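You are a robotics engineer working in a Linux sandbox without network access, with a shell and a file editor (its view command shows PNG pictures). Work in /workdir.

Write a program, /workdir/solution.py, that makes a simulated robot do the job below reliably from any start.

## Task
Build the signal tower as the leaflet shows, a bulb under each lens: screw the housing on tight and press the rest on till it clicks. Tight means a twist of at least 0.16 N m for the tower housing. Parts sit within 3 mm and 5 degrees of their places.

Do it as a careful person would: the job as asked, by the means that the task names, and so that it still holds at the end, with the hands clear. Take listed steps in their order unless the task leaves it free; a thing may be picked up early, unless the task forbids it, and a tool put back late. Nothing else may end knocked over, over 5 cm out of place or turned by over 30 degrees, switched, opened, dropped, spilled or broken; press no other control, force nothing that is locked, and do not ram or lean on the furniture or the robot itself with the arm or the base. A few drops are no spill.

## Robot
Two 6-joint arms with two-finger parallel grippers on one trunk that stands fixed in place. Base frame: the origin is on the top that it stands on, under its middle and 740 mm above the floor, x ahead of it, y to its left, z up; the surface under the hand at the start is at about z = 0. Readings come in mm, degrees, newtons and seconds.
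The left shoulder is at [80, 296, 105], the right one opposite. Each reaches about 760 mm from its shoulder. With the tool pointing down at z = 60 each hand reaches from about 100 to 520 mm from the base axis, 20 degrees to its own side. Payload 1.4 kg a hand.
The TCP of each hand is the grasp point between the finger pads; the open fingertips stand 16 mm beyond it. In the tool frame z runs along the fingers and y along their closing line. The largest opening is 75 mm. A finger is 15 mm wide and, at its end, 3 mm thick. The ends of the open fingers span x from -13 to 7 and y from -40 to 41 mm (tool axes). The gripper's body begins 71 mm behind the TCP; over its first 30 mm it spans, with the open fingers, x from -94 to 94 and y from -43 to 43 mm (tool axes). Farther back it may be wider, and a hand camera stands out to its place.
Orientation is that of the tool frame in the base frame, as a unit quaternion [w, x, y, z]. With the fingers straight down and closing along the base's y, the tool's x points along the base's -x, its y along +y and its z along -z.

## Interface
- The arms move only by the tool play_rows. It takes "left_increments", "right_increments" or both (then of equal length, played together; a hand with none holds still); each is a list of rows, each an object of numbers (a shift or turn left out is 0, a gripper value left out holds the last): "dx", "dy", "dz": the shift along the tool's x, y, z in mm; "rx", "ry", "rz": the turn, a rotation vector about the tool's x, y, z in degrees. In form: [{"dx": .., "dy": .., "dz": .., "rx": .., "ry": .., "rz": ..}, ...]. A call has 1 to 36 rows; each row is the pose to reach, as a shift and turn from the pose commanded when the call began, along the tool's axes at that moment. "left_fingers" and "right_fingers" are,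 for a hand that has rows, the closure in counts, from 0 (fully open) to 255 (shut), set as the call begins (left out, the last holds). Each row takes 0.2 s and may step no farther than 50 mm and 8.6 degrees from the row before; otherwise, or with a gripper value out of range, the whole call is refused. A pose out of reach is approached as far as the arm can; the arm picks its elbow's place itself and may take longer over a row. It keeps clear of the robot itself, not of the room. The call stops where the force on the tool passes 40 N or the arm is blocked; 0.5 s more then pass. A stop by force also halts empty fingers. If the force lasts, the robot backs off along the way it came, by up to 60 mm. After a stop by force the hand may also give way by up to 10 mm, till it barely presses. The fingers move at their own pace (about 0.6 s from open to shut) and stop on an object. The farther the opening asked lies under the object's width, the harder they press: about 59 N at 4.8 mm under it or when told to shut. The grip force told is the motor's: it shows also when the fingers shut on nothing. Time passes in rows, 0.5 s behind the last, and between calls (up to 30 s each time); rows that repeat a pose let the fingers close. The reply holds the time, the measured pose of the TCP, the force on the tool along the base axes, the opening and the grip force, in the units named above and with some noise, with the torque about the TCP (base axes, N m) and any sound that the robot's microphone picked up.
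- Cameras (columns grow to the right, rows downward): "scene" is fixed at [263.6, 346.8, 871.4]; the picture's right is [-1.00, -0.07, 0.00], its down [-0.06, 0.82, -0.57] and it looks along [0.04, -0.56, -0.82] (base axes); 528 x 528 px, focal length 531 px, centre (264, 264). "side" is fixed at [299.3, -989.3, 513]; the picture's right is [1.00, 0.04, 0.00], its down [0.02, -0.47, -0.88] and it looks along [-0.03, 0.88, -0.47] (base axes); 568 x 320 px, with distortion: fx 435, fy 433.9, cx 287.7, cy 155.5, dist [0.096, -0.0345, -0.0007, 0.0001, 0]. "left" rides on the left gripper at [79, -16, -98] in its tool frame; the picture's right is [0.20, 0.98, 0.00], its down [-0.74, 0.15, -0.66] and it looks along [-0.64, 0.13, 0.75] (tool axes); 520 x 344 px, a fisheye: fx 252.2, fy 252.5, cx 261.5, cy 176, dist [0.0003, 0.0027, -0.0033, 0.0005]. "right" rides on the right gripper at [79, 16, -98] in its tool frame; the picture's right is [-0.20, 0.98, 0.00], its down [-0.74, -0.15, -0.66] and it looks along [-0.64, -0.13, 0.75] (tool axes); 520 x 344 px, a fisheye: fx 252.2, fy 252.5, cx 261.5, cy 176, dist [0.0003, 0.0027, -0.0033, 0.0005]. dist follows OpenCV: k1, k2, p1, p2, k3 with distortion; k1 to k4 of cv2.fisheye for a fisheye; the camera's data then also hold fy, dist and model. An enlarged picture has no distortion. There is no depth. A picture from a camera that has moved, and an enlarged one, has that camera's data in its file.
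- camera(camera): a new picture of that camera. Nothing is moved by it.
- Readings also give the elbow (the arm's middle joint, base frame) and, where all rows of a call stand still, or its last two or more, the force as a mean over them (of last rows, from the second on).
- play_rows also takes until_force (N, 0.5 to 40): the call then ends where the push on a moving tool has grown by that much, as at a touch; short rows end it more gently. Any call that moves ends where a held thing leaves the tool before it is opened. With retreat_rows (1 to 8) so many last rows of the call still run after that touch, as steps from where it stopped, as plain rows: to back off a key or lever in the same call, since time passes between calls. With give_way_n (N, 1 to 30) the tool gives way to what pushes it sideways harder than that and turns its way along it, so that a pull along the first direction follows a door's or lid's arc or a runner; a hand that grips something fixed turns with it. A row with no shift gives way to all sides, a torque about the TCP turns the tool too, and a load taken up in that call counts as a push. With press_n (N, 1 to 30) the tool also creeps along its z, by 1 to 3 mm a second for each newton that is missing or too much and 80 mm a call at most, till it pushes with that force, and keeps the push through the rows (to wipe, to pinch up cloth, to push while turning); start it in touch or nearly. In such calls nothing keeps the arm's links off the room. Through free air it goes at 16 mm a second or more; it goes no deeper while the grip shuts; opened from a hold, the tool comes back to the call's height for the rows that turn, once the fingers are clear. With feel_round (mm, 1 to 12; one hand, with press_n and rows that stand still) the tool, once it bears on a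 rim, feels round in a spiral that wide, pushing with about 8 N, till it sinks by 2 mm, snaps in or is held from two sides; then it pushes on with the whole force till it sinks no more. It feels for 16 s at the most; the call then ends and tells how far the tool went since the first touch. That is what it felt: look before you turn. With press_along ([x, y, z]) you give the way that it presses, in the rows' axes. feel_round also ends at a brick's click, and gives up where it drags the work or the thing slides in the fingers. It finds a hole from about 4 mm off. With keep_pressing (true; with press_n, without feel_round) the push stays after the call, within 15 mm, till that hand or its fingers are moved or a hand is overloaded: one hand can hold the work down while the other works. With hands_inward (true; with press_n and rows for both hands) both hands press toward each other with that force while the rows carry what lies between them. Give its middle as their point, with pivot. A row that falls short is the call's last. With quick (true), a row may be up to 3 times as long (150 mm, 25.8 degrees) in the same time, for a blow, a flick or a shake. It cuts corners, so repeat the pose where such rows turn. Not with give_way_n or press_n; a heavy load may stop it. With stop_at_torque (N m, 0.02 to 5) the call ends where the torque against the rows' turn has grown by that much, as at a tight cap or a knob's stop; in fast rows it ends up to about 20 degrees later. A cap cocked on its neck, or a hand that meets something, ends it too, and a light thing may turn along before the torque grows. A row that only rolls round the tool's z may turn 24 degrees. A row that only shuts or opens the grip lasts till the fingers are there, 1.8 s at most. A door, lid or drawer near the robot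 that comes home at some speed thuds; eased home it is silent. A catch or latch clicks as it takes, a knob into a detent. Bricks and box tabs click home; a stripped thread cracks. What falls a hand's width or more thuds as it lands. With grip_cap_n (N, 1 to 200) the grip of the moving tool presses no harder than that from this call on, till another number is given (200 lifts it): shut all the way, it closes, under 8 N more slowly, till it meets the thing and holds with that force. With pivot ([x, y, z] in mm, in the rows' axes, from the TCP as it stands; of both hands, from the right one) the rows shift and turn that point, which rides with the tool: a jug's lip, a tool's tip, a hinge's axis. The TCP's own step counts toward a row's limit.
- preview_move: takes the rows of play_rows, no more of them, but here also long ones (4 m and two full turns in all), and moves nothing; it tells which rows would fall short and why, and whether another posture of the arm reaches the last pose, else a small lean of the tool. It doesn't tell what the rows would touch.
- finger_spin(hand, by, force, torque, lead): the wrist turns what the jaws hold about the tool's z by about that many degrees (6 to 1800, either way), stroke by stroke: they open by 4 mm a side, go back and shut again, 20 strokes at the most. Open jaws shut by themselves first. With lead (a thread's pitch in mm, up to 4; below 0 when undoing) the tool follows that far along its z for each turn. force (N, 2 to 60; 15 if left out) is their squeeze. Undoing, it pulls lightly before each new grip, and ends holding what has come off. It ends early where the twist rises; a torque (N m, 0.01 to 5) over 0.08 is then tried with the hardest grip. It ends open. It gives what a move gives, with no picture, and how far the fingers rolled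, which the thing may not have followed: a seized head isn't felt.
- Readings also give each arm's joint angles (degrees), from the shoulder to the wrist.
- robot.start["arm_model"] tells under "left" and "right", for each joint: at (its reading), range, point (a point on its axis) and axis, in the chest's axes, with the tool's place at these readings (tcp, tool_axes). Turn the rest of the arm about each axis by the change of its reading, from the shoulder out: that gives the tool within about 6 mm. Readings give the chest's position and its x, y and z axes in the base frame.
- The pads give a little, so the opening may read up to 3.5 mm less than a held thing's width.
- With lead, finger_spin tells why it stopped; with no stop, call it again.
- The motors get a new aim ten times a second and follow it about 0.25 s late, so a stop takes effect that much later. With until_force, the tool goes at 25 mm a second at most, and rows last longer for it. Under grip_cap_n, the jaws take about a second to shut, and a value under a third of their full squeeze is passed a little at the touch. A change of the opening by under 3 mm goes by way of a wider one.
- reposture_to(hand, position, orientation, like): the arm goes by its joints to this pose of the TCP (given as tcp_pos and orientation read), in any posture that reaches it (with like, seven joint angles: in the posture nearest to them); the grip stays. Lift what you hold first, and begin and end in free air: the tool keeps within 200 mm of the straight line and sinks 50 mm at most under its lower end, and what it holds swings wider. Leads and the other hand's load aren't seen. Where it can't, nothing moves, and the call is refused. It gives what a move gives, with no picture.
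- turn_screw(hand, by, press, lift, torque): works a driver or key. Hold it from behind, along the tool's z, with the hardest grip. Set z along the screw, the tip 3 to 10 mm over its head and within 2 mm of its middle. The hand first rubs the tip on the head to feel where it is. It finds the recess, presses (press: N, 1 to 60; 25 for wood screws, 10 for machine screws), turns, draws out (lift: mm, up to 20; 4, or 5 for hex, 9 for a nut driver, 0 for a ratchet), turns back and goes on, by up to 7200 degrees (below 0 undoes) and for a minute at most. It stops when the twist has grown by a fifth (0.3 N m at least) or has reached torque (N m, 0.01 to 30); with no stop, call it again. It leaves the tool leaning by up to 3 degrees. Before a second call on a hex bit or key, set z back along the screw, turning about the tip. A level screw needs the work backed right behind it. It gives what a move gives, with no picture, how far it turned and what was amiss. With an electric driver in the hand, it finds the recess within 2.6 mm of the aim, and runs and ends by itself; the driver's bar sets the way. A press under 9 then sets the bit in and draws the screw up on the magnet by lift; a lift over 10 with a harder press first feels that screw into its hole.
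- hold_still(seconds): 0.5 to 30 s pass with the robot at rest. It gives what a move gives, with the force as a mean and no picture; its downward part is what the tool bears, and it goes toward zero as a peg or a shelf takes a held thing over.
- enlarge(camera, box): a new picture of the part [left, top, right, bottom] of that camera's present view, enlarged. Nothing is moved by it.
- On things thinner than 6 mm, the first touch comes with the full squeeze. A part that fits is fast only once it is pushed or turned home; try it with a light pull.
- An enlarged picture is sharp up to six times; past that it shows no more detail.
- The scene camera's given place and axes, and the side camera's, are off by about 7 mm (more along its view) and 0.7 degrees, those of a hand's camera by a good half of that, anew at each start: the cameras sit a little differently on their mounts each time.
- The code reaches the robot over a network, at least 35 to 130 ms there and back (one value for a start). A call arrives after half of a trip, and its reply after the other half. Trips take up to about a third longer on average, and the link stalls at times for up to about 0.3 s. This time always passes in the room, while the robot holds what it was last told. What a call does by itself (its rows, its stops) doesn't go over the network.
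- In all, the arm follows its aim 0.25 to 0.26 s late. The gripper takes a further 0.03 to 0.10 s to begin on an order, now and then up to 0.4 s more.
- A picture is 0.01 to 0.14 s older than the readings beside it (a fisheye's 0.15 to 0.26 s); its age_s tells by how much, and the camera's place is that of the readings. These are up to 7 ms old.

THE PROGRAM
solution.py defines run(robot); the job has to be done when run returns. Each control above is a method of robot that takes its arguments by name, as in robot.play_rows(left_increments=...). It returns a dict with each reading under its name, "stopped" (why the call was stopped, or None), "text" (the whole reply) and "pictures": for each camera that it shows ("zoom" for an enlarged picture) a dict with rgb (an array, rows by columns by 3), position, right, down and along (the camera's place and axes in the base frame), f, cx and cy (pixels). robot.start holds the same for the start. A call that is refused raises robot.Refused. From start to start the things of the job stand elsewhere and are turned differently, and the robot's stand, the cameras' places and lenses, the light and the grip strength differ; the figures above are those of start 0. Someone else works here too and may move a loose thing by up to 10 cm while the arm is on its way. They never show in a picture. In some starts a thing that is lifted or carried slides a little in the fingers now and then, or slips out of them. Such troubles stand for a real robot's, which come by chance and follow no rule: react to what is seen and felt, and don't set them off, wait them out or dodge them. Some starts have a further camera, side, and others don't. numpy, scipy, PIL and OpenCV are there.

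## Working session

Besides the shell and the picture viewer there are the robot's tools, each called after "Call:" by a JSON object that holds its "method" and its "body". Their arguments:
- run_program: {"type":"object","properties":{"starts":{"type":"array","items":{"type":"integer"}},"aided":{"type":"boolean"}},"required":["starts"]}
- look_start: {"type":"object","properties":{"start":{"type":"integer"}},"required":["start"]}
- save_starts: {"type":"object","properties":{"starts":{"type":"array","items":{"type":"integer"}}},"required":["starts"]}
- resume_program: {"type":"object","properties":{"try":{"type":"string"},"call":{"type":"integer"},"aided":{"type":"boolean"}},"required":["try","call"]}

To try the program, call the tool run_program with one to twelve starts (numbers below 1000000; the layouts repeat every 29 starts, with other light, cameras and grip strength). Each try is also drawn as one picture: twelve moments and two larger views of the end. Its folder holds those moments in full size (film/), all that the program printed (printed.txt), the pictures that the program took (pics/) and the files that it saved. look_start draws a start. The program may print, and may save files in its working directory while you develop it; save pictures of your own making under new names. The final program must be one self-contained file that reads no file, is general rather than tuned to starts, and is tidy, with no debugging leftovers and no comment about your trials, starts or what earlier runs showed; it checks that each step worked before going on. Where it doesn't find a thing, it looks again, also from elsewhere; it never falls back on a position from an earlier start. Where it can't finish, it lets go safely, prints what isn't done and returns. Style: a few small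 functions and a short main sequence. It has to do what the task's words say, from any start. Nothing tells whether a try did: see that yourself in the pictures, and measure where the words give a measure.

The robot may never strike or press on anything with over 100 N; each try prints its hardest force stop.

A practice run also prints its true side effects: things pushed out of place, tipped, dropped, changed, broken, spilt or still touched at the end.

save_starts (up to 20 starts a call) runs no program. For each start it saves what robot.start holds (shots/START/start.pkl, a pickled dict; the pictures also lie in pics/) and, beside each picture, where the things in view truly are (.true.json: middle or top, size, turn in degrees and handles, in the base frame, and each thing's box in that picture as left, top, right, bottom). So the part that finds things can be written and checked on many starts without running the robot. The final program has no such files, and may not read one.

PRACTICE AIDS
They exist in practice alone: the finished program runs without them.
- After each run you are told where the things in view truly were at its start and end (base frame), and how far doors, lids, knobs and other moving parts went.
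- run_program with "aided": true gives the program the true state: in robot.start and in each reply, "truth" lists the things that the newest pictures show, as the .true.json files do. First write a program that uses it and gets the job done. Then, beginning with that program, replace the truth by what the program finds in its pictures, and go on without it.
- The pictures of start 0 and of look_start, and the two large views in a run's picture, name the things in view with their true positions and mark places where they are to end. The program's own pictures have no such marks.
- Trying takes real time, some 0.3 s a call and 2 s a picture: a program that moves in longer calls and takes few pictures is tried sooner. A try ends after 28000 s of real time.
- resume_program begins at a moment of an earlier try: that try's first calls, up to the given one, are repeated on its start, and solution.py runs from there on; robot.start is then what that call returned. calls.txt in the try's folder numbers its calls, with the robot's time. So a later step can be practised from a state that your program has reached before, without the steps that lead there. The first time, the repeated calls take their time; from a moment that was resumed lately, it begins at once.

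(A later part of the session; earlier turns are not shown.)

```bash
cd /workdir; cat src/a_geometry.py src/b_vision.py
```

```text
"""Build the signal tower: housing, four times bulb and lens, buzzer, cap.

The parts are found by fitting their turned outlines to the pictures. The same sightings
calibrate the arms and the cameras. Lengths are in mm, in the robot's base frame.
"""
from collections import Counter
from contextlib import suppress
from copy import copy

import cv2
import numpy as np
from scipy.optimize import least_squares
from scipy.sparse.csgraph import shortest_path
from scipy.spatial import cKDTree
from scipy.spatial.transform import Rotation

UP = np.array([0., 0., 1.])
ORDER = ["housing", "bulb", "blue", "bulb", "green", "bulb", "orange", "bulb", "red", "buzzer", "cap"]


class Trouble(Exception):
    """A step did not work."""


class NoWay(Trouble):
    """An arm cannot get there."""


# ---------------------------------------------------------------- geometry

def unit(v):
    return v / (np.linalg.norm(v, axis=-1, keepdims=True) + 1e-12)


def dot(a, b):
    return np.sum(a * b, axis=-1)


def turned(R, v):
    return (R @ v[..., None])[..., 0]


def rotation(vector):
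    return Rotation.from_rotvec(vector).as_matrix()


def heading(angle):
    return np.stack([np.cos(angle), np.sin(angle), 0 * angle], -1)


def angle_between(a, b):
    return np.degrees(np.arccos(np.clip(dot(a, b), -1, 1)))


def frame_about(axis, toward):
    """Axes with z along the axis and x as near as can be to the given direction."""
    y = unit(np.cross(axis, toward))
    return np.stack([np.cross(y, axis), y, axis + 0 * y], -1)


def grid(span, step):
    x = np.arange(-(span // step), span // step + 1) * step
    return np.stack(np.broadcast_arrays(x[None, :], x[:, None], 0.), -1)


def gaps_to(posts, points):
    """The distances from points to upright posts (x, y, radius, height); below 0 inside."""
    posts = np.reshape(posts, (-1, 4))
    beside = np.linalg.norm(points[..., None, :2] - posts[:, :2], axis=-1) - posts[:, 2]
    above = points[..., None, 2] - posts[:, 3]
    return np.where((beside > 0) & (above > 0), np.hypot(beside, above), np.maximum(beside, above))


def tool_axes(azimuth, tilt):
    """The fingers close level and point down, leaning by the tilt toward the azimuth (radians)."""
    azimuth, tilt = np.broadcast_arrays(azimuth, tilt)
    z = np.sin(tilt)[..., None] * heading(azimuth) - np.cos(tilt)[..., None] * UP
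    y = np.cross(UP, heading(azimuth))
    return np.stack([np.cross(y, z), y, z], -1)


# ---------------------------------------------------------------- kinematics

SHOULDER = {"left": np.array([60., 300., 105.]), "right": np.array([60., -300., 105.])}
OFFSET, UPPER_ARM, FOREARM, WRIST_LINK, TOOL = 20., 264., 252.3, 74.1, np.array([44., 0., 166.1])
LIMITS = np.radians([[-145, -85, 14, -71, -80, -115], [145, 115, 156, 99.5, 80, 115]])
HOME = np.radians([0, 25, 59, 96, 0, 0])
MOUNT = {"left": (np.array([78.8, -16.3, -97.8]), rotation(np.radians([-34.36, -27.98, 74.71]))),
         "right": (np.array([78.5, 16.3, -98.3]), rotation(np.radians([-29.49, -36.27, 96.79])))}


def chain(q):
    """Shoulder, elbow, wrist, wrist centre and TCP (from the first axis), and the tool's axes."""
    out = heading(q[..., 0])
    across = np.cross(UP, out)
    points = [OFFSET * out]
    for length, pitch in zip((UPPER_ARM, FOREARM, WRIST_LINK), np.moveaxis(np.cumsum(q[..., 1:4], -1), -1, 0)):
        link = np.sin(pitch)[..., None] * out + np.cos(pitch)[..., None] * UP
        points.append(points[-1] + length * link)
    z = np.cos(q[..., 4:5]) * link + np.sin(q[..., 4:5]) * across
    x = np.cross(across, link)
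    x = np.cos(q[..., 5:6]) * x + np.sin(q[..., 5:6]) * np.cross(z, x)
    R = np.stack([x, np.cross(z, x), z], -1)
    return [*points, points[-1] + R @ TOOL], R


def joints(tcp, R):
    """The inverse of chain; a pose out of reach gets a straight elbow."""
    centre = tcp - R @ TOOL
    out = unit(centre * [1, 1, 0])
    across = np.cross(UP, out)
    side = dot(R[..., 2], across)
    link = unit(R[..., 2] - side[..., None] * across)
    wrist = centre - WRIST_LINK * link - OFFSET * out
    bend = np.arccos(np.clip((dot(wrist, wrist) - UPPER_ARM ** 2 - FOREARM ** 2) / (2 * UPPER_ARM * FOREARM), -1, 1))
    lean = np.arctan2(dot(wrist, out), wrist[..., 2])
    lean = lean - np.arctan2(FOREARM * np.sin(bend), UPPER_ARM + FOREARM * np.cos(bend))
    pitch = np.arctan2(dot(link, out), link[..., 2]) % (2 * np.pi)
    x = np.cross(across, link)
    roll = np.arctan2(dot(np.cross(x, R[..., 0]), R[..., 2]), dot(x, R[..., 0]))
    return np.stack([np.arctan2(out[..., 1], out[..., 0]), lean, bend, pitch - lean - bend, np.arcsin(side), roll], -1)


# What calibration finds for each arm and camera, by its likely size: shift and turn of the camera,
# then for an arm the joints' offsets, its own shift, the sag of shoulder and wrist, and its mount's lean.
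ARM_SPREAD = np.r_[[3.] * 3, [.005] * 3, np.radians([.7, .7, .7, 4, 2.5, 2.5]), [4.] * 3, .005, .02, .012, .012]
FIXED_SPREAD = np.r_[[6.] * 3, [.01] * 3]


def joint_error(error, q):
    sag = np.zeros(np.shape(q))
    sag[..., 1] = error[15] * np.sin(q[..., 1])
    sag[..., 3] = error[16] * np.sin(q[..., 1:4].sum(-1))
    return error[6:12] + sag


def arm_frame(hand, error):
    """Where an arm's first axis truly stands, and its mount's axes."""
    axes = rotation([*error[17:], 0])
    return SHOULDER[hand] + error[12:15] + chain(HOME)[0][-1] - axes @ chain(HOME + error[6:12])[0][-1], axes


def true_pose(hand, error, q):
    (origin, axes), (points, R) = arm_frame(hand, error), chain(q)
    return origin + points[-1] @ axes.T, axes @ R


def true_camera(name, error, place, axes):
    """Where a camera truly is, from the place and axes that its picture gives."""
    if name in MOUNT:
        R = axes @ MOUNT[name][1].T
        q = joints(place - R @ MOUNT[name][0] - SHOULDER[name], R)
        tcp, R = true_pose(name, error, q + joint_error(error, q))
        place, axes = tcp + R @ MOUNT[name][0], R @ MOUNT[name][1]
    return place + axes @ error[:3], axes @ rotation(error[3:6])


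# ---------------------------------------------------------------- pictures

class View:
    """A picture with its camera."""

    def __init__(self, name, picture):
        self.name, self.rgb, self.blurred = name, picture["rgb"], {}
        axes = np.stack([picture["right"], picture["down"], picture["along"]], 1)
        self.told = np.array(picture["position"], float), Rotation.from_matrix(axes).as_matrix()
        self.eye, self.axes = self.told
        self.focal = np.array([picture["f"], picture.get("fy", picture["f"])])
        self.middle = np.array([picture["cx"], picture["cy"]]) - .5
        self.lens, self.dist = picture.get("model"), picture.get("dist")
        self.size = np.array(self.rgb.shape[1::-1])

    def correct(self, error):
        self.eye, self.axes = true_camera(self.name, error, *self.told)
        return self

    def project(self, points):
        local = (points - self.eye) @ self.axes
        if self.lens == "fisheye":
            r = np.hypot(local[..., 0], local[..., 1]) + 1e-9
            angle = np.minimum(np.arctan2(r, local[..., 2]), 1.6)
            xy = local[..., :2] * (angle * np.polyval([*self.dist[::-1], 1], angle ** 2) / r)[..., None]
        else:
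            xy = local[..., :2] / np.maximum(local[..., 2:], 1.)
            if self.lens == "radial":
                xy = xy * np.polyval([self.dist[1], self.dist[0], 1], np.minimum(dot(xy, xy), 1))[..., None]
        return xy * self.focal + self.middle

    def inside(self, pixels):
        ok = np.all((pixels > 2) & (pixels < self.size - 3), -1)
        return ok & (np.linalg.norm(pixels - self.middle, axis=-1) < 255) if self.lens == "fisheye" else ok

    def scale(self, point):
        """Pixels for each mm at this point."""
        return self.focal[0] / np.linalg.norm(point - self.eye)

    def colours(self, pixels, blur=1.):
        """The logarithm of the colour at these pixels, so that shade cancels in differences."""
        blur = round(max(blur, .5) * 2) / 2
        if blur not in self.blurred:
            self.blurred[blur] = cv2.GaussianBlur(np.log(self.rgb.astype(np.float32) + 12), (0, 0), blur)
        count = pixels.size // 2
        rows = np.zeros((count // 1024 + 1, 1024, 2), np.float32)
        rows.reshape(-1, 2)[:count] = np.clip(pixels, -9, 9999).reshape(-1, 2)
        found = cv2.remap(self.blurred[blur], rows, None, cv2.INTER_LINEAR, None, cv2.BORDER_REPLICATE)
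        return found.reshape(-1, 3)[:count].reshape(*pixels.shape[:-1], 3)

    def contrast(self, pixels, directions, blur=1.):
        step = directions * blur
        return np.linalg.norm(self.colours(pixels + step, blur) - self.colours(pixels - step, blur), axis=-1)


# ---------------------------------------------------------------- the leaflet

LEAFLET_WIDTH, LEAFLET_LENGTH, LEAFLET_DEPTH, LEAFLET_LEAN = 420., 297., 193., np.radians(27)
BLUE, GREEN, ORANGE, RED, INK = np.array([[-17, -12, -4], [-17, -6, -10], [-1, -6, -15], [-3, -16, -15], [-12] * 3]) / 10
# Place on the sheet, way to the blank paper on either side, and colour against that paper.
DRAWINGS = [(80, 219, 28, BLUE), (-163, 131, 28, GREEN), (0, 131, 28, ORANGE), (162, 131, 28, RED), (20, 61, 24, RED),
            (20, 40, 24, GREEN), (20, 17, 28, INK), (-163, 49, 29, INK), (142, 68, 38, INK), (142, 20, 38, INK),
            (-162, 215, 45, INK), (-81, 219, 28, INK / 2), (-81, 15, 30, INK * .7), (162, 186, 29, BLUE * .3),
            (-81, 99, 29, GREEN * .3), (81, 99, 29, ORANGE * .3), (162, 99, 27, ORANGE * .3), (-163, 12, 29, RED * .35)]


def leaflet_fit(view, poses):
    """How many drawings show at each pose (x, y of the lower edge's middle, direction of that edge)."""
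    along = heading(poses[:, 2])
    slope = np.sin(LEAFLET_LEAN) * np.cross(UP, along) + np.cos(LEAFLET_LEAN) * UP
    foot = poses * [1, 1, 0]
    total = np.zeros(len(poses))
    hopeful = np.flatnonzero(dot(np.cross(along, slope), view.eye - foot) > 0)
    for count, (u, w, beside, colour) in enumerate(DRAWINGS):
        hopeful = hopeful[total[hopeful] > 0] if count == 4 else hopeful
        if not len(hopeful):
            break
        places = u + beside * np.array([[0], [-1], [1]])
        pixels = view.project((foot[hopeful] + w * slope[hopeful])[:, None] + along[hopeful, None] * places)
        seen = view.colours(pixels, 1.5)
        miss = seen[:, :1] - seen[:, 1:] - colour
        miss -= .4 * miss.mean(-1, keepdims=True)
        match = np.maximum(1 - 2 * np.sqrt(dot(miss, miss).max(1) / (colour @ colour)), 0)
        total[hopeful] += match * view.inside(pixels[:, 0])
    return total


def best_poses(views, middle, spans, steps, count):
    ranges = [m + np.arange(-a, a + 1e-6, b) for m, a, b in zip(middle, spans, steps)]
    poses = np.stack(np.meshgrid(*ranges), -1).reshape(-1, 3)
    scores = sum(leaflet_fit(view, poses) for view in views)
    return [(scores[i], poses[i]) for i in np.argsort(-scores)[:count]]


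def find_leaflet(views):
    """The number of drawings seen, and the leaflet's pose."""
    rough = best_poses(views, (480, 0, 0), (300, 480, np.pi), (10, 10, .08), 20)
    return max((best_poses(views, pose, (12, 12, .08), (3, 3, .02), 1)[0] for _, pose in rough), key=lambda b: b[0])


def leaflet_faces(pose):
    """The leaflet and its prop as a prism: outward normals and their offsets."""
    along = heading(pose[2])
    back = np.cross(UP, along)
    foot = pose * [1, 1, 0]
    ridge = foot + LEAFLET_LENGTH * (np.sin(LEAFLET_LEAN) * back + np.cos(LEAFLET_LEAN) * UP)
    rear = foot + LEAFLET_DEPTH * back
    faces = [(unit(np.cross(along, ridge - foot)), foot), (unit(np.cross(ridge - rear, along)), rear), (UP, ridge),
             (along, foot + along * LEAFLET_WIDTH / 2), (-along, foot - along * LEAFLET_WIDTH / 2), (-back, foot)]
    return np.array([n for n, _ in faces]), np.array([n @ p for n, p in faces])



def find_wall(views, leaflet):
    """The green wall just beyond the table's edge behind the leaflet: its normal and offset."""
    places = (grid(750, 15) + [380, 0, 0]).reshape(-1, 3)
    green = False
    for view in views:
        pixels = view.project(places)
        r, g, b = view.colours(pixels).T
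        near = np.linalg.norm(places - view.eye, axis=1) < 5 * view.eye[2]
        green = green | view.inside(pixels) & near & (g > np.maximum(r, b) + .15)
    rear = leaflet * [1, 1, 0] + LEAFLET_DEPTH * np.cross(UP, heading(leaflet[2]))
    normals, offsets = np.cross(UP, heading(leaflet[2] + np.radians(np.arange(-30, 31, 2)))), np.arange(-30, 180, 10)
    beyond = ((places[green] - rear) @ normals.T)[..., None] - offsets
    votes = np.sum(np.sign(beyond) * (np.abs(beyond) < 60), 0)
    i, j = np.unravel_index(votes.argmax(), votes.shape)
    return normals[i], normals[i] @ rear + offsets[j] + 30
```

```bash
cd /workdir; cat src/c_parts.py
```

```text
# ---------------------------------------------------------------- the parts

# Outline (radius, height) from foot to top, and further rings that show: a socket, the bulb's diodes.
SHAPES = {"lens": ([(24.8, 0), (24.9, 33.3), (21.1, 34), (21.1, 39.4), (19.5, 41)], [(9.1, 41)]),
          "housing": ([(25.3, 0), (25, 33.4), (21, 34), (21, 39.4), (19.5, 41)], [(9.1, 41)]),
          "buzzer": ([(24.9, 0), (25, 23.3), (21, 24), (21, 29.4), (19.5, 31)], []),
          "cap": ([(25, 0), (25, 15.3), (23.4, 17.8)], []),
          "bulb": ([(7.35, 0), (7.35, 8.3), (8.4, 8.7), (8.4, 24.4), (6.9, 26)],
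                   [(3.85, 26), (8.6, 11.8), (8.5, 15.4), (8.6, 18.4), (8.5, 22)]),
          "base": ([(45.3, 0), (45.2, 7.5), (20.1, 8), (20.1, 18.4), (18.5, 20)], [])}
HUES = {"blue": (-.6, -.15, .8), "green": (-.7, .7, 0), "orange": (.65, .1, -.75), "red": (.82, -.4, -.42)}


class Part:
    """A turned part, placed by the middle of its foot and its axis."""

    def __init__(self, kind, foot, axis=UP, score=0.):
        self.kind, self.foot, self.axis, self.score = kind, np.array(foot, float), axis, score
        outline, self.rings = SHAPES.get(kind, SHAPES["lens"])
        self.outline = np.array(outline, float)
        self.radius, self.height = self.outline.max(0)

    @property
    def middle(self):
        return self.foot + self.axis * self.height / 2

    def moved(self, shift, R=np.eye(3), pivot=0.):
        return Part(self.kind, R @ (self.foot - pivot) + pivot + shift, R @ self.axis, self.score)

    def upright(self):
        return Part(self.kind, self.middle - UP * self.height / 2, UP, self.score)

    def overlaps(self, other):
        return np.hypot(*(self.middle - other.middle)[:2]) < self.radius + other.radius - 8

    def holds(self, points):
        offset = points - self.foot
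        z = offset @ self.axis
        radius = np.interp(z, self.outline[:, 1], self.outline[:, 0], 0, 0)
        return dot(offset, offset) - z * z < radius * (radius - .1) - 1e-6

    def ring_at(self, radius, height, eye, angles):
        """Points of a ring round the axis; the angles count from the side that faces the eye."""
        return self.foot + (radius * heading(angles) + height * UP) @ frame_about(self.axis, eye - self.foot).T

    def edges(self, eye):
        """Points on its rims and on its flanks as seen from the eye, and the edges' directions there."""
        rings = [*self.outline, *self.rings[:None if np.linalg.norm(eye - self.foot) < 220 else 1]]
        angles = np.linspace(0, 2 * np.pi, 41)[1:]
        points = [self.ring_at(r, z, eye, angles) for r, z in rings]
        tangents = [self.ring_at(1, 0, eye, angles + np.pi / 2) - self.foot] * len(rings)
        away = np.linalg.norm(np.cross(eye - self.foot, self.axis))
        for (r, low), (r_top, high) in zip(self.outline, self.outline[1:]):
            if high - low > 5 and away > r:
                for z in np.arange(low + 1, high - .5, 2):
                    radius = np.interp(z, (low, high), (r, r_top))
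                    points.append(self.ring_at(radius, z, eye, np.arccos(r / away) * np.array([-1, 1])))
                    tangents.append([self.axis] * 2)
        return np.vstack(points), np.vstack(tangents)

    def balls(self):
        r = min(self.radius, self.height / 2)
        middles = self.ring_at(self.radius - r, self.height / 2, np.array([1., 9e3, 1.]), np.arange(6) * np.pi / 3)
        return np.c_[middles, [r * 1.15] * 6]


def visible_edges(view, parts, others=()):
    """The parts' edge points that show in the view, their pixels and the edges' normals there."""
    points, tangents = map(np.vstack, zip(*[part.edges(view.eye) for part in parts]))
    rays = points[:, None] + unit(view.eye - points)[:, None] * np.linspace(.8, 9, 14)[:, None] ** 2
    shown = ~np.any([part.holds(rays).any(1) for part in (*parts, *others)], 0)
    points, tangents = points[shown], tangents[shown]
    pixels = view.project(points)
    return points, pixels, unit(view.project(points + .1 * tangents) - pixels)[:, ::-1] * [-1, 1]


def edge_score(view, pixels, normals):
    """From 0 to 1: how well edges of the picture run through these pixels."""
    across, along = view.contrast(pixels, normals), view.contrast(pixels, normals[..., ::-1] * [1, -1])
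    return np.sum(across ** 2 / (across ** 2 + 4 * along ** 2 + .002) * view.inside(pixels), -1) / max(len(normals), 25)


def slide(view, parts, shifts, others=()):
    """The best of these shifts for the parts, and its score."""
    points, _, normals = visible_edges(view, parts, others)
    scores = edge_score(view, view.project(points[::2] + shifts[:, None]), normals[::2])
    return shifts[scores.argmax()], scores.max()


def nearest_edges(view, pixels, normals, reach):
    """How far along its normal the best edge lies from each pixel, and that edge's contrast."""
    steps = np.linspace(-reach, reach, 31)
    contrast = view.contrast(pixels[:, None] + normals[:, None] * steps[:, None], normals[:, None])
    before, at, after = contrast[:, :-2], contrast[:, 1:-1], contrast[:, 2:]
    peaks = at * (at >= before) * (at > after)
    best = np.arange(len(pixels)), (peaks * np.exp(-3 * (steps[1:-1] / reach) ** 2)).argmax(1)
    rest = np.clip(.5 * (before - after)[best] / np.minimum((before - 2 * at + after)[best], -1e-9), -.5, .5)
    return steps[1 + best[1]] + rest * reach / 15, peaks[best] * view.inside(pixels)


def fit(view, parts, loose=30., lean=8., others=(), reaches=(2.5, 1.8, 1.2, .8, .6, .6)):
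    """Move the parts as one body onto the picture's edges; loose (mm) and lean (degrees) say how freely."""
    stiffness = 1 / np.r_[np.ones(3) * loose, np.radians([lean] * 3)] ** 2
    total = np.zeros(6)
    for reach in reaches:
        pivot = parts[-1].middle
        reach = max(reach * view.scale(pivot), 1.5)
        points, pixels, normals = visible_edges(view, parts, others)
        misses, contrast = nearest_edges(view, pixels, normals, reach)
        slopes = np.stack([dot(view.project(points + .1 * way) - pixels, normals) * 10 for way in np.eye(3)], 1)
        slopes = np.c_[slopes, np.cross(points - pivot, slopes)]
        step, noise = np.zeros(6), reach / 2
        for _ in range(6):
            weights = contrast / (contrast + .05) / (1 + ((misses - slopes @ step) / noise) ** 2) ** 2
            noise = max(reach / 4, .4)
            weighted = slopes.T * weights / (2 * noise) ** 2
            step = np.linalg.solve(weighted @ slopes + np.diag(stiffness), weighted @ misses - stiffness * total)
        total += step
        parts = [part.moved(step[:3], rotation(step[3:]), pivot) for part in parts]
    return parts, edge_score(view, *visible_edges(view, parts, others)[1:])


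def locate(view, parts, span, lean, others=()):
    """The parts as they show within the span of where they should be, and how well they fit there."""
    axes = frame_about(unit(parts[-1].middle - view.eye), UP)
    fits = []
    for depth in np.linspace(-.8, .8, 5) * span:
        shift = slide(view, parts, (grid(span, 1).reshape(-1, 3) + depth * UP) @ axes.T, others)[0]
        fits.append(fit(view, [part.moved(shift) for part in parts], 10, lean, others))
    return max(fits, key=lambda found: found[1] - .003 * np.linalg.norm(found[0][-1].middle - parts[-1].middle))


def tints(view, part):
    """The colours of a part's centre, top and flank, against the table round it."""
    def tint(radius, height, arc=np.pi):
        return np.median(view.colours(view.project(part.ring_at(radius, height, view.eye, np.linspace(-arc, arc, 24)))), 0)
    table = tint(part.radius + 14, 0, 2.2)
    top, flank = part.outline[-1], part.outline[1]
    return (tint(top[0] * .15, top[1]) - table, tint(top[0] * .8, top[1]) - table,
            tint(flank[0], flank[1] * .7, 1.2) - table)


def ring_votes(view, radius, height, places, step):
    """For each place of a grid, how well a level ring of this radius shows above it."""
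    flat = view.colours(view.project(places + height * UP))
    gradient = cv2.Sobel(flat, -1, 1, 0) + 1j * cv2.Sobel(flat, -1, 0, 1)
    field = (gradient ** 2).sum(-1) / ((np.abs(gradient) ** 2).sum(-1) + .1)
    offsets = grid(radius + 3 * step, step)
    offsets = offsets[..., 0] + 1j * offsets[..., 1]
    ring = np.exp(-((np.abs(offsets) - radius) / step) ** 2)
    ring = ring / ring.sum() * np.exp(2j * np.angle(offsets))
    return cv2.filter2D(field.real, -1, ring.real) + cv2.filter2D(field.imag, -1, ring.imag)


def candidates(view, shape, middle, span):
    """This shape at the places on the table where it fits the view."""
    model = Part(shape, (0, 0, 0))
    radius, height = model.outline[1 if shape == "base" else -2]
    step = 1.2 if shape == "bulb" else 2.
    places = grid(span, step) + middle
    votes = ring_votes(view, radius - .5, height + .5, places, step)
    peaks = np.argwhere((votes == cv2.dilate(votes, np.ones((9, 9)))) & (votes > .2))
    peaks = peaks[view.inside(view.project(places[tuple(peaks.T)] + model.middle))]
    for peak in sorted(map(tuple, peaks), key=lambda p: -votes[p])[:25]:
        shift, score = slide(view, [model.moved(places[peak])], grid(4, 1).reshape(-1, 3))
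        if score > .4:
            yield Part(shape, places[peak] + shift, UP, score)


def kind_of(view, part):
    """What a fitted shape is by its colours, or None."""
    centre, top, flank = tints(view, part)
    hue = flank - flank.mean()
    plain = np.linalg.norm(hue) < .2
    marked = np.linalg.norm(centre - top) > .35
    if np.ptp(top) > .35:
        return None
    if part.kind in ("base", "buzzer"):
        return part.kind if plain and not marked and top.mean() < -.1 and flank.mean() < -.3 else None
    if top.mean() < 0:
        return None
    if part.kind == "bulb":
        return "bulb" if centre[0] - centre[2] > .35 and centre[0] > top[0] - .3 else None
    if part.kind == "cap":
        return "cap" if plain and not marked and top.mean() > .1 else None
    if plain:
        return "housing" if marked else None
    return max(HUES, key=lambda name: hue @ HUES[name])


FINGER_RIM = np.array([[6.5, 44.2, -12.8], [6.5, 39.9, 13.7], [6.5, 37.5, 14.2], [-3.5, 37.5, 14.2], [-19.5, 37.5, -1.8]])


def find_tcp(views):
    """Where the TCP lies in a hand camera's own axes, from the rims of the open fingers in its views."""
    place, axes = MOUNT[views[0].name]
    sides = np.diff(FINGER_RIM, axis=0)
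    points = (FINGER_RIM[:-1] + np.linspace(.1, .9, 5)[:, None, None] * sides).reshape(-1, 3)
    points, ahead = [np.vstack([p, p * [1, -1, 1]]) @ axes for p in (points, points + np.tile(sides, (5, 1)) / 50)]
    tcp = -place @ axes
    for span, step in ((13, 1.), (1.5, .25)):
        trials = tcp + (grid(span, step) + grid(span, step)[0, :, :1, None, None] * UP).reshape(-1, 3)
        scores = 0
        for view in views:
            def project(local):
                return view.project(view.eye + local @ view.axes.T)
            normals = unit(project(tcp + ahead) - project(tcp + points))[:, ::-1] * [-1, 1]
            scores += edge_score(view, project(trials[:, None] + points), normals)
        tcp = trials[scores.argmax()]
    return tcp
```

```bash
cd /workdir; cat src/d_arm.py
```

```text
# ---------------------------------------------------------------- moving an arm

FULL_OPENING = 75.
FINGER = np.array([[1, 2, 12, 4], [-1, 4, 1, 7], [-16, 3, -2, 4], [-3, 8, -18, 9], [-30, 4, -18, 8], [-5, 17, -42, 14],
                   [-40, 14, -44, 15], [-80, 14, -52, 15]])     # balls: x, y beyond the pad, z, radius
BODY = np.array([[-20, 20, -80, 28], [-20, -20, -80, 28], [-70, 20, -80, 28], [-70, -20, -80, 28], [-44, 0, -120, 36],
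                 [40, 0, -112, 16], [-44, 0, -166, 42]])
STAND = [(-8, 0, 50, 55), (-10, 0, 40, 110), (-35, 0, 35, 260), (-90, 0, 50, 800)]      # posts: x, y, radius, height


class Arm:
    """One arm, moved in true poses: its calibration stands between them and its readings."""

    def __init__(self, cell, hand):
        self.cell, self.hand = cell, hand
        self.held = None        # the part in the fingers, placed in the tool's frame
        self.shunned = []       # postures in which it met with trouble
        self.rest = self.posture(self.q()[0], 200, 150, 0.)

    @property
    def other(self):
        return next(arm for arm in self.cell.arms if arm is not self)

    @property
    def error(self):
        return self.cell.errors[self.hand]

    def reading(self, name):
        return self.cell.reply[f"{self.hand}_{name}"]

    def read_pose(self):
        return np.array(self.reading("tcp_pos")), Rotation.from_quat(np.roll(self.reading("orientation"), -1)).as_matrix()

    def q(self):
        tcp, R = self.read_pose()
        q = joints(tcp - SHOULDER[self.hand], R)
        return q + joint_error(self.error, q)

    def pose(self, q=None):
        return true_pose(self.hand, self.error, self.q() if q is None else q)

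    def solve(self, tcp, R):
        origin, axes = arm_frame(self.hand, self.error)
        return joints((tcp - origin) @ axes, axes.T @ R)

    def leeway(self, q):
        """Degrees to the nearest joint limit."""
        both = np.stack([q, q - joint_error(self.error, q)])
        return np.degrees(np.minimum(both - LIMITS[0], LIMITS[1] - both).min(axis=(0, -1)))

    def load(self):
        return self.held.moved(*self.pose())

    def hold(self, part):
        tcp, R = self.pose()
        self.held = part.moved(-R.T @ tcp, R.T)

    def grips(self, part):
        return abs(self.reading("opening") - 2 * part.radius + 1) < 4

    def tilt(self):
        """The tool's tilt at which the held part is upright."""
        return np.arctan2(-self.held.axis[0], -self.held.axis[2])

    def balls(self, q, opening, loaded=False):
        """Fingers, hand and links as balls: their middles and radii."""
        (shoulder, elbow, wrist, centre, tcp), R = chain(q)
        finger = FINGER + [0, opening / 2, 0, 0]
        local = [finger, finger * [1, -1, 1, 1], [[*(MOUNT[self.hand][0] + [6, 0, -7]), 20]], BODY]
        if loaded:
            local.insert(0, self.held.balls())
        local = np.vstack(local)
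        motor = centre + 55 * unit(np.cross(centre - wrist, np.cross(UP, shoulder)))
        links = [motor, wrist, elbow] + [a + t * (b - a) for a, b in ((wrist, elbow), (elbow, shoulder))
                                         for t in (.16, .32, .48, .64, .8)]
        middles = np.concatenate([tcp[..., None, :] + local[:, :3] @ np.swapaxes(R, -1, -2), np.stack(links, -2)], -2)
        origin, axes = arm_frame(self.hand, self.error)
        return origin + middles @ axes.T, np.r_[local[:, 3], 38, 44, 52, [36] * 10]

    def clearance(self, q, opening, posts, planning=False):
        """The least distance to anything else in each posture; a plan takes the other arm to be at rest."""
        middles, radii = self.balls(q, opening, self.held and not planning)
        gaps = gaps_to([*posts, *STAND, (*SHOULDER[self.hand][:2], 46, 140)], middles)
        gaps[..., -5:, -1] = np.inf
        gap = np.minimum(gaps.min(-1), middles[..., 2] + np.where(radii < 10, 15, 0))
        if self.cell.leaflet is not None:
            normals, offsets = leaflet_faces(self.cell.leaflet)
            gap = np.minimum(gap, (middles @ normals.T - offsets).max(-1) - 8)
            gap = np.minimum(gap, self.cell.wall[1] - middles @ self.cell.wall[0])
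        other = self.other
        others, sizes = other.balls(other.rest if planning else other.q(), FULL_OPENING)
        others, sizes = np.vstack([others[sizes > 14], SHOULDER[other.hand] - [0, 0, 35]]), np.r_[sizes[sizes > 14], 65]
        squares = dot(middles, middles)[..., None] - 2 * middles @ others.T + dot(others, others)
        gap = np.minimum(gap, (np.sqrt(np.abs(squares)) - sizes).min(-1) - 15)
        return (gap - radii).min(-1)

    def posture(self, pan, radius, height, tilt, turn=0.):
        """Joints for a TCP given about the arm's first axis (angles in radians)."""
        pan, radius, height = np.broadcast_arrays(pan, radius, height)
        tcp = radius[..., None] * heading(pan) + (height - SHOULDER[self.hand][2])[..., None] * UP
        return joints(tcp, tool_axes(pan + turn, tilt))

    def route(self, goal):
        """Postures that lead to the goal well clear of everything."""
        start, opening, posts = self.q(), self.reading("opening"), self.cell.posts()
        nodes = [start, goal]
        for q in (start, goal):
            tcp, R = self.pose(q)
            nodes += [self.solve(tcp + rise * UP, R) for rise in (35, 80)]
            nodes += [self.posture(q[0], *rest) for rest in ((190, 120, .2), (190, 240, .5), (300, 150, .4),
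                                                             (330, 290, .6), (470, 170, .6), (400, 400, 1.1))]
        nodes = np.array([q for i, q in enumerate(nodes) if i < 2 or self.leeway(q) > 0])
        costs = np.zeros((len(nodes), len(nodes)))
        least = min(5, self.clearance(nodes[:2], opening, posts).min() - 2)
        for i, j in zip(*np.triu_indices(len(nodes), 1)):
            length = np.linalg.norm((nodes[i] - nodes[j]) * [400, 400, 300, 200, 150, 80])
            gaps = self.clearance(np.linspace(nodes[i], nodes[j], int(length / 20) + 3), opening, posts)
            if gaps.min() > least:
                costs[i, j] = 20 + length * (1 + np.mean(np.maximum(45 - gaps, 0) ** 2) / 30)
        before = shortest_path(costs, directed=False, indices=1, return_predecessors=True)[1]
        if before[0] < 0:
            raise NoWay(f"the {self.hand} arm has no clear way")
        path = [0]
        while path[-1] != 1:
            path.append(before[path[-1]])
        return nodes[path]

    def rows(self, postures):
        """The rows that lead through these true postures."""
        here, axes = self.read_pose()
        points, R = chain(postures - joint_error(self.error, postures))
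        shifts = (points[-1] + SHOULDER[self.hand] - here) @ axes
        turns = Rotation.from_matrix(axes.T @ R).as_rotvec(degrees=True)
        return [dict(zip(("dx", "dy", "dz", "rx", "ry", "rz"), row)) for row in np.c_[shifts, turns].tolist()]

    def play(self, rows, opening=None, **options):
        options[f"{self.hand}_increments"] = rows
        if opening is not None:
            options[f"{self.hand}_fingers"] = int(round(255 * (1 - opening / FULL_OPENING)))
        return self.cell.act("play_rows", **options)

    def follow(self, postures, step=35, **options):
        """Pass through the postures in rows of at most this step, easing in and out; a stop is trouble."""
        fine = np.vstack([np.linspace(a, b, 200) for a, b in zip(postures, postures[1:])])
        tcp, R = self.pose(fine)
        turns = Rotation.from_matrix(R[1:] @ np.swapaxes(R[:-1], 1, 2)).magnitude()
        turns = np.degrees(np.maximum(turns, np.abs(np.diff(fine, axis=0)).max(1)))
        way = np.r_[0, np.cumsum(np.maximum(np.linalg.norm(np.diff(tcp, axis=0), axis=1) / step, turns / 6.5) + 1e-9)]
        marks = np.cumsum(np.convolve(np.ones(int(way[-1]) + 1), np.ones(1 if way[-1] < .5 else 3)))
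        marks = np.stack([np.interp(marks / marks[-1] * way[-1], way, column) for column in fine.T], 1)
        settling = 8 if fine[-1, 2] < np.radians(40) else 2     # a stretched arm swings on
        for piece in np.array_split(marks, len(marks) // (36 - settling) + 1):
            stopped = self.play(self.rows(np.vstack([piece, *[piece[-1]] * settling])), **options)
            if stopped:
                raise Trouble(f"the {self.hand} arm was stopped: {stopped}")
        if np.linalg.norm(self.pose()[0] - tcp[-1]) > 18:
            raise Trouble(f"the {self.hand} arm fell short")

    def travel(self, goal, **options):
        if np.abs(goal - self.q()).max() > .02 or options:
            self.follow(self.route(goal), **options)

    def shift(self, tcp, R, step=20, **options):
        """Go straight to a pose nearby."""
        here, axes = self.pose()
        turn = Rotation.from_matrix(R @ axes.T).as_rotvec()
        share = np.linspace(0, 1, 6)[:, None]
        self.follow(self.solve(here + share * (tcp - here), rotation(share * turn) @ axes), step, **options)

    def move(self, tcp, R, within=2., step=20):
        """Shift, and take up what the joints' friction leaves over."""
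        for _ in range(3):
            here, axes = self.pose()
            if np.linalg.norm(tcp - here) > within or np.linalg.norm(R - axes) > .03:
                self.shift(tcp, R, step)
        if np.linalg.norm(tcp - self.pose()[0]) > within + 5:
            raise Trouble(f"the {self.hand} hand does not get to its place")

    def rise(self, height):
        tcp, R = self.pose()
        self.shift(tcp + height * UP, R)

    def press(self, force, rows=8, **options):
        """Creep straight down till the tool pushes with this force."""
        return self.play([{}] * rows, press_n=force, press_along=(-UP @ self.pose()[1]).tolist(), **options)
```

```bash
cd /workdir; cat src/e_cell.py src/f_task.py
```

```text
# ---------------------------------------------------------------- the work place

class Cell:
    """What is known of the work place: parts, leaflet, and the calibration of arms and cameras."""

    def __init__(self, robot):
        self.robot, self.reply = robot, robot.start
        self.whole = {name: View(name, picture) for name, picture in robot.start["pictures"].items()}
        self.spreads = {name: ARM_SPREAD if name in MOUNT else FIXED_SPREAD for name in self.whole}
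        self.errors = {name: 0 * spread for name, spread in self.spreads.items()}
        self.arms = [Arm(self, hand) for hand in SHOULDER]
        self.tcp_seen = {}
        self.sightings = {name: [] for name in self.whole}
        self.loose, self.tower = [], []
        self.leaflet = self.wall = self.cluttered = None
        self.rack, self.heard = [], ""
        self.focus = np.array([350., 0, 0])     # where a search begins

    def call(self, control, **options):
        """Use a control, and note what is heard."""
        try:
            reply = getattr(self.robot, control)(**options)
        except self.robot.Refused as refusal:
            raise Trouble(f"{control} was refused: {refusal}") from refusal
        self.heard += "".join(line for line in reply["text"].splitlines() if line.startswith("heard"))
        return reply

    def act(self, control, **options):
        """Make a move, and tell why it stopped."""
        self.reply = self.call(control, **options)
        return self.reply["stopped"]

    def posts(self, without=None, tower=None):
        """What stands on the table, as upright posts: x, y, radius, height."""
        posts = [(*part.middle[:2], part.radius, part.foot[2] + part.height) for part in self.loose if part is not without]
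        for part in self.tower if tower is None else tower:
            posts += [(*part.foot[:2], r, part.foot[2] + z) for r, z in part.outline[1::2]]
        return posts + [(x, y, 12, 10) for x, y, _ in self.rack]

    def map_ground(self, views):
        """Tell the bare grey table from the blue rack and from what lies beyond the table's edge."""
        places = (grid(660, 15) + [380, 0, 5]).reshape(-1, 3)
        count, hue = 1e-6, 0
        for view in views:
            pixels = view.correct(self.errors[view.name]).project(places)
            colours = view.colours(pixels)
            seen = view.inside(pixels) & (colours.max(1) > np.log(65))
            count, hue = count + seen, hue + seen[:, None] * (colours - colours.mean(1, keepdims=True))
        hue = hue / count[:, None]
        hue -= np.median(hue[count > 2], 0)
        self.cluttered = places[(count < 1) | (np.linalg.norm(hue, axis=1) > .15)]
        blue = places[hue @ HUES["blue"] > .45]
        self.rack = [place for place in blue if all(np.linalg.norm(place - p.foot) > 38 for p in self.loose)]

    def missing(self):
        return Counter(["base", *ORDER]) - Counter(part.kind for part in self.loose + self.tower)

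    def place_leaflet(self, views):
        score, pose = find_leaflet([view.correct(self.errors[view.name]) for view in views])
        print("leaflet", score, pose)
        if score > 4.5:
            self.leaflet, self.wall = pose, find_wall(views, pose)
            print("wall", self.wall)

    def look(self, name, point=None, span=None):
        """A new picture, enlarged to the span (mm) round the point if one is given."""
        if point is None:
            self.whole[name] = View(name, self.call("camera", camera=name)["pictures"][name])
            return self.whole[name].correct(self.errors[name])
        whole = self.aimed(name)
        half = np.clip(span * whole.scale(point), whole.size[0] / 12, whole.size.min() / 2)
        middle = np.clip(whole.project(point), half, whole.size - half)
        reply = self.call("enlarge", camera=name, box=[*map(float, middle - half), *map(float, middle + half)])
        return View(name, reply["pictures"]["zoom"]).correct(self.errors[name])

    def aimed(self, name):
        """The camera's whole view as it stands now; its picture may be old."""
        view = copy(self.whole[name])
        for arm in self.arms:
            if arm.hand == name:
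                tcp, R = arm.read_pose()
                view.told = tcp + R @ MOUNT[name][0], R @ MOUNT[name][1]
        return view.correct(self.errors[name])

    def hidden(self, point, eye):
        """Whether the robot, the leaflet or the tower stands between the eye and the point."""
        ray = np.linspace(point, eye, 80)
        if any(part.holds(ray).any() for part in self.tower[1:]):
            return True
        if self.leaflet is not None:
            normals, offsets = leaflet_faces(self.leaflet)
            if np.any((ray @ normals.T - offsets).max(-1) < -5):
                return True
        for arm in self.arms:
            middles, radii = arm.balls(arm.q(), FULL_OPENING)
            inside = np.linalg.norm(ray[:, None] - middles, axis=-1) < radii * .7
            if np.any(inside & ~inside[-1]):
                return True
        return min(np.hypot(*(point[:2] - at[:2])) for at in (STAND[0], *SHOULDER.values())) < 55

    def detect(self, view, middle=(350, 0, 0), span=850):
        """The upright parts that the view shows on the table, within the span of the middle."""
        places = (grid(span, span / 40) + middle).reshape(-1, 3)
        places = places[view.inside(view.project(places + 15 * UP)) & (np.abs(places[:, 0] - 380) < 500)]
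        places = places[view.focal[0] > .4 * np.linalg.norm(places - view.eye, axis=1)]
        if not len(places):
            return []
        area = (places.min(0) + places.max(0)) / 2, np.ptp(places, axis=0).max() / 2 + 50
        found = []
        fitting = [part for shape in SHAPES if shape != "housing" for part in candidates(view, shape, *area)]
        for part in sorted(fitting, key=lambda part: -part.score):
            part.kind = kind_of(view, part)
            if part.kind and not any(map(part.overlaps, found)) and not self.hidden(part.foot + part.height * UP, view.eye):
                found.append(part)
        return found

    def note(self, view, seen, spot, height=0.):
        """Keep a sighting of a fitted part that stands at this height over the spot."""
        distance, scale = np.linalg.norm(seen.middle - view.eye), view.scale(seen.middle)
        blur = (.3 + .5 / scale) / (2 * seen.radius)
        spread = np.r_[[np.hypot(.6 / scale, .4 + distance / 500)] * 2, np.hypot(blur * distance, .8)]
        weights = frame_about(unit(seen.middle - view.eye) @ view.axes, np.array([1., 0, 0])) / spread
        self.sightings[view.name].append((*view.told, (seen.middle - view.eye) @ view.axes, weights, seen.axis @ view.axes,
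                                          1 / (.015 + 2 * blur), height + seen.height / 2, spot))

    def calibrate(self):
        """Find the errors of arms and cameras, and the parts' places, that best explain all sightings."""
        spots = list({id(s[-1]): s[-1] for sightings in self.sightings.values() for s in sightings}.values())
        tables = {name: [*map(np.array, list(zip(*sightings))[:-1]), [spots.index(s[-1]) for s in sightings]]
                  for name, sightings in self.sightings.items() if sightings}
        cuts = np.cumsum([len(spread) for spread in self.spreads.values()])

        def unpack(x):
            *pieces, places = np.split(x, cuts)
            errors = {name: piece * spread for piece, (name, spread) in zip(pieces, self.spreads.items())}
            return errors, np.c_[places.reshape(-1, 2), np.zeros(len(spots))]

        def misses(x):
            errors, places = unpack(x)
            out = [x[:cuts[-1]]]
            for hand, tcp in self.tcp_seen.items():
                expected = (-MOUNT[hand][0] @ MOUNT[hand][1] - errors[hand][:3]) @ rotation(errors[hand][3:6])
                out.append((expected - tcp) / [.3, .3, .8])
            for name, (place, axes, local, weights, axis, firmness, height, index) in tables.items():
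                eye, axes = true_camera(name, errors[name], place, axes)
                offsets = (places[index] + height[:, None] * UP - eye)[:, None] @ axes - local[:, None]
                miss = np.c_[(offsets @ weights)[:, 0], np.cross(axes[:, 2], axis) * firmness[:, None]]
                out.append((miss / (1 + dot(miss, miss)[:, None] / 25) ** .35).ravel())
            return np.concatenate(out)

        first = [self.errors[name] / spread for name, spread in self.spreads.items()] + [spot.foot[:2] for spot in spots]
        self.errors, places = unpack(least_squares(misses, np.concatenate(first), ftol=1e-4, max_nfev=25).x)
        for spot, place in zip(spots, places):
            spot.foot = place
        for part in self.tower[1:]:
            part.foot[:2] = self.tower[0].foot[:2]

    def revise(self, view, seen):
        """Calibrate, and give the parts seen in the view their places by the new calibration."""
        eye, axes = view.eye, view.axes
        self.calibrate()
        view.correct(self.errors[view.name])
        return [part.moved(view.eye - eye, view.axes @ axes.T, eye) for part in seen]

    def learn(self, view, found):
        """Enter the found parts in the map, and calibrate by those that it already holds."""
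        new = []
        practised = len({id(s[-1]) for s in self.sightings[view.name]}) > 2
        for part in found:
            seen = fit(view, [part], lean=3)[0][0]
            if not self.match(view, seen, part, 28 if practised else 0 if part.kind == "bulb" else 90):
                new.append(seen)
        for seen in self.revise(view, new):
            ray = seen.middle - view.eye
            part = Part(seen.kind, (view.eye + ray * (seen.height / 2 - view.eye[2]) / ray[2]) * [1, 1, 0], UP, seen.score)
            if not self.match(view, seen, part, 22) and part.score > .68 and not any(map(part.overlaps, self.tower)):
                if all(p.score < part.score for p in self.loose if p.overlaps(part)):
                    self.loose = [p for p in self.loose if not p.overlaps(part)] + [part]
                    self.note(view, seen, part)

    def match(self, view, seen, part, gate):
        """Count the sighting for the nearest known part of its kind, if that lies within the gate."""
        known = [(np.linalg.norm(p.foot - part.foot), p) for p in self.loose + self.tower[:1] if p.kind == part.kind]
        distance, spot = min(known, key=lambda k: k[0], default=(np.inf, None))
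        if distance < gate:
            spot.score = max(spot.score, part.score)
            self.note(view, seen, spot)
        return distance < gate

    def first_sight(self, view):
        """Before it is calibrated a wrist may sag by some degrees: take the sag that shows the parts best."""
        def trial(sag):
            return self.detect(view.correct(self.errors[view.name] + np.radians(sag) * np.eye(len(ARM_SPREAD))[9]))
        sag, found = max(((sag, trial(sag)) for sag in (0, -3, 3, -6, 6)), key=lambda t: sum(p.score ** 4 for p in t[1]))
        view.correct(self.errors[view.name] + np.radians(sag) * np.eye(len(ARM_SPREAD))[9])
        return found

    def study(self, view, *area):
        unpractised = view.name in MOUNT and len(self.sightings[view.name]) < 2
        self.learn(view, self.first_sight(view) if unpractised else self.detect(view, *area))

# ---------------------------------------------------------------- looking round

def lookouts(arm, pans, radius=200, height=150, tilt=0.):
    """Go in turn to those postures of a sweep round the arm's first axis that are free."""
    for pan in pans:
        q = arm.posture(pan, radius, height, tilt)
        if arm.leeway(q) > 0 and arm.clearance(q, FULL_OPENING, arm.cell.posts()) > 15:
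            with suppress(NoWay):
                arm.travel(q)
                yield


def comb(cell, name):
    """Go through a camera's view in enlarged pieces while a part is missing."""
    whole = cell.aimed(name)
    places = (grid(800, 50) + [350, 0, 10]).reshape(-1, 3)
    reach = np.min([np.linalg.norm(places - shoulder, axis=1) for shoulder in SHOULDER.values()], 0)
    places = places[whole.inside(whole.project(places)) & (places[:, 0] > -10) & (reach < 820)]
    places = places[np.linalg.norm(places - whole.eye, axis=1) < 4 * whole.focal[0]]
    places = np.array([place for place in places if not cell.hidden(place, whole.eye)])
    while len(places) > 3 and cell.missing():
        neighbours = (np.linalg.norm(places[:, None] - places, axis=-1) < 150).sum(1)
        best = np.argmax(neighbours * np.exp(-np.linalg.norm(places - cell.focus, axis=1) / 200))
        view = cell.look(name, places[best], 170)
        cell.study(view)
        covered = np.all(np.abs(view.project(places) / view.size - .5) < .43, 1)
        places = places[~covered & (np.arange(len(places)) != best)]


def search(cell):
    """Look for the missing parts from near and far, with each hand and with the fixed cameras."""
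    arms = sorted(cell.arms, key=lambda arm: np.linalg.norm(SHOULDER[arm.hand] - cell.focus))
    for closely, lookout in ((False, ()), (True, ()), (True, (400, 200, .45))):
        for arm in arms:
            x, y, _ = cell.focus - SHOULDER[arm.hand]
            pans = np.arctan2(y, x) + np.radians([0, 40, -40, 80, -80][:5 if closely else 3 if arm is arms[0] else 0])
            arm.other.travel(arm.other.rest)
            for _ in lookouts(arm, pans[np.abs(pans) < 1.9], *lookout):
                cell.study(cell.look(arm.hand))
                if closely:
                    comb(cell, arm.hand)
                if not cell.missing():
                    return
        for name in [name for name in cell.whole if name not in MOUNT and not closely]:
            comb(cell, name)
        if not cell.missing():
            return


def choose_rest(arm):
    """Let the arm rest as far outward as the room allows."""
    for pan in np.radians([50, 25]) * np.sign(SHOULDER[arm.hand][1]):
        q = arm.posture(pan, 200, 150, 0.)
        if arm.cell.leaflet is not None and arm.clearance(np.linspace(arm.rest, q, 8), FULL_OPENING, []).min() > 20:
            arm.rest = q
            return


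def survey(cell):
    """Draw the arms back, calibrate them, and map the leaflet and the parts."""
    firsts = dict(cell.whole)
    for arm in cell.arms:
        arm.travel(arm.rest)
    views = [cell.look(name) for name in sorted(cell.whole, key=lambda name: name in MOUNT)]
    cell.tcp_seen = {hand: find_tcp([firsts[hand], cell.whole[hand]]) for hand in MOUNT}
    for view in views:
        cell.study(view)
    cell.place_leaflet(views)
    for arm in cell.arms:
        for _ in lookouts(arm, np.radians([-40, -80]) * np.sign(SHOULDER[arm.hand][1])):
            views.append(cell.look(arm.hand))
            cell.study(views[-1])
        arm.travel(arm.rest)
    cell.place_leaflet(views + [firsts[hand] for hand in MOUNT])
    for arm in cell.arms:
        choose_rest(arm)
    if cell.missing():
        cell.focus = np.mean([cell.focus, *(part.foot for part in cell.loose)], 0)
        search(cell)
    if "base" in cell.missing():
        raise Trouble("the base was not found")
    cell.tower = [max((part for part in cell.loose if part.kind == "base"), key=lambda part: part.score)]
    cell.loose = [part for part in cell.loose if part.kind != "base"]
    cell.map_ground(views)
```

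```bash
cd /workdir; cat src/g_plan.py
```

```text
# ---------------------------------------------------------------- choosing grips

TIP = np.array([0., 0., 12.])       # the point between the fingertips that a part's axis runs through
GRIP_HEIGHT = {"cap": 7.5, "buzzer": 13}
SOCKET_DEPTH = 6.6
TILTS = np.radians([22, 28, 15, 35, 8, 0, 42, 48])
FOLDED = np.radians(129)            # bent farther, the arm mostly will not come so near to its own foot
AZIMUTHS = np.radians(np.arange(0, 360, 10))


def gape(part):
    return min(2 * part.radius + 22, FULL_OPENING)


def grip_point(part):
    return part.foot + GRIP_HEIGHT.get(part.kind, 18) * UP


def seat(tower, kind):
    """A part of this kind in its place on top of the tower."""
    top = [part for part in tower if part.kind != "bulb"][-1]
    return Part(kind, top.foot + top.axis * (top.height - SOCKET_DEPTH if kind == "bulb" else top.outline[2, 1] + .2), top.axis)


def headroom(part):
    """How far the hand rises to get its fingertips well over the part."""
    return part.height - (grip_point(part) - part.foot)[2] + 22


def approaches(arm, part, tilt, posts):
    """For each azimuth: the merit of coming down on the part from there, and the tool's axes."""
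    R = tool_axes(AZIMUTHS, tilt)
    q = arm.solve(grip_point(part) - R @ TIP + np.linspace(0, headroom(part), 3)[:, None, None] * UP, R)
    leeway = arm.leeway(q).min(0)
    merits, free = np.full(len(R), -np.inf), leeway > 0
    if free.any():
        gaps = arm.clearance(q[:, free], gape(part), posts, planning=True).min(0)
        sight_lines = np.linspace(grip_point(part) + R[free] @ (MOUNT[arm.hand][0] - TIP) + 15 * UP, part.middle, 10)
        costs = 40 / np.maximum(gaps, .01) + 15 / leeway[free] + 2 * q[0, free, 5] ** 2 + 8 * (tilt - TILTS[0]) ** 2
        costs += 6 * np.any(gaps_to(posts, sight_lines) < 4, (0, 2)) + 10 * (q[0, free, 2] > FOLDED)
        costs += sum(20 * np.exp(-10 * dot(q[1, free] - bad, q[1, free] - bad)) for bad in arm.shunned)
        merits[free] = np.where(gaps > 2.5, -costs, -np.inf)
    return merits, R


def stance(arm, part, tilt, posts):
    """The best way for the hand to come down on a part: its merit and the tool's axes."""
    merits, R = approaches(arm, part, tilt, posts)
    return merits.max(), R[merits.argmax()]


def grips(cell, part, posts, tilts=TILTS):
    """The ways to take a part: merit, arm and tilt."""
    ways = [(stance(arm, part, tilt, posts)[0], arm, tilt) for arm in cell.arms for tilt in tilts]
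    return [way for way in ways if way[0] > -np.inf]


def best_grip(ways, target, posts):
    """Of these ways to hold a part, the best to bring it to the target with, or None."""
    ways = [(merit + stance(arm, target, tilt, posts)[0], arm, tilt) for merit, arm, tilt in ways]
    return max((way for way in ways if way[0] > -np.inf), key=lambda way: way[0], default=None)


def grip_for_tower(cell, part, tower, without=None):
    """The best way to put a part straight on this tower, or None."""
    ways = grips(cell, part, cell.posts(without or part, tower), TILTS[TILTS < np.radians(40)])
    return best_grip(ways, seat(tower, part.kind), cell.posts(without or part, []))


def free_spots(cell, part):
    """Places of bare table with room round them, the nearest and roomiest first."""
    spots = (grid(480, 30) + [330, 0, 0]).reshape(-1, 3)
    spots = spots[cKDTree(cell.cluttered).query(spots)[0] > part.radius + 20]
    spots = spots[np.linalg.norm(spots - cell.tower[0].foot, axis=1) > 135]
    posts = np.array([*cell.posts(part), *STAND[:2], *[(*at[:2], 90, 0) for at in SHOULDER.values()]])
    room = (np.linalg.norm(spots[:, None, :2] - posts[:, :2], axis=-1) - posts[:, 2]).min(1) - part.radius
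    order = np.argsort(np.linalg.norm(spots - part.foot, axis=1) - 4 * np.minimum(room, 60))
    return spots[order[room[order] > 22]]


def landing(cell, part, ways, tower):
    """Arm and tilt out of these ways, and a spot on the table from which the part can go on this tower."""
    plans = []
    for spot in free_spots(cell, part) if ways else []:
        target = Part(part.kind, spot)
        way = best_grip(ways, target, cell.posts(part))
        onward = way and grip_for_tower(cell, target, tower, part)
        if onward:
            plans.append((way[0] + onward[0] - len(plans) / 4, *way[1:], target))
        if len(plans) == 8:
            break
    if not plans:
        raise NoWay(f"the {part.kind} at {part.foot[:2].round()} cannot be brought within reach of the tower")
    return max(plans, key=lambda plan: plan[0])[1:]


def widest_stroke(cell):
    """The arm and the tool's axes for the widest free clockwise turn of the housing, up to half a turn."""
    strokes = []
    for arm in cell.arms:
        for tilt in sorted(TILTS):
            merits, R = (np.concatenate([a, a])[::-1] for a in approaches(arm, cell.tower[1], tilt, cell.posts(tower=[])))
            for count in range(4, 20):
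                worst = np.lib.stride_tricks.sliding_window_view(merits, count).min(1)
                strokes.append((worst.max() + 1.5 * count - 20 * tilt, arm, R[worst.argmax():][:count]))
    merit, arm, R = max(strokes, key=lambda stroke: stroke[0])
    if merit == -np.inf:
        raise NoWay("there is no room to turn the housing")
    return arm, R


def in_turn(cell, kind):
    """The loose parts of a kind; those near the tower go first, before it grows in their way."""
    parts = sorted((part for part in cell.loose if part.kind == kind), key=lambda part: -part.score)
    wanted = ORDER[len(cell.tower) - 1:].count(kind)
    return sorted(parts[:wanted], key=lambda part: np.linalg.norm(part.foot - cell.tower[0].foot))
```

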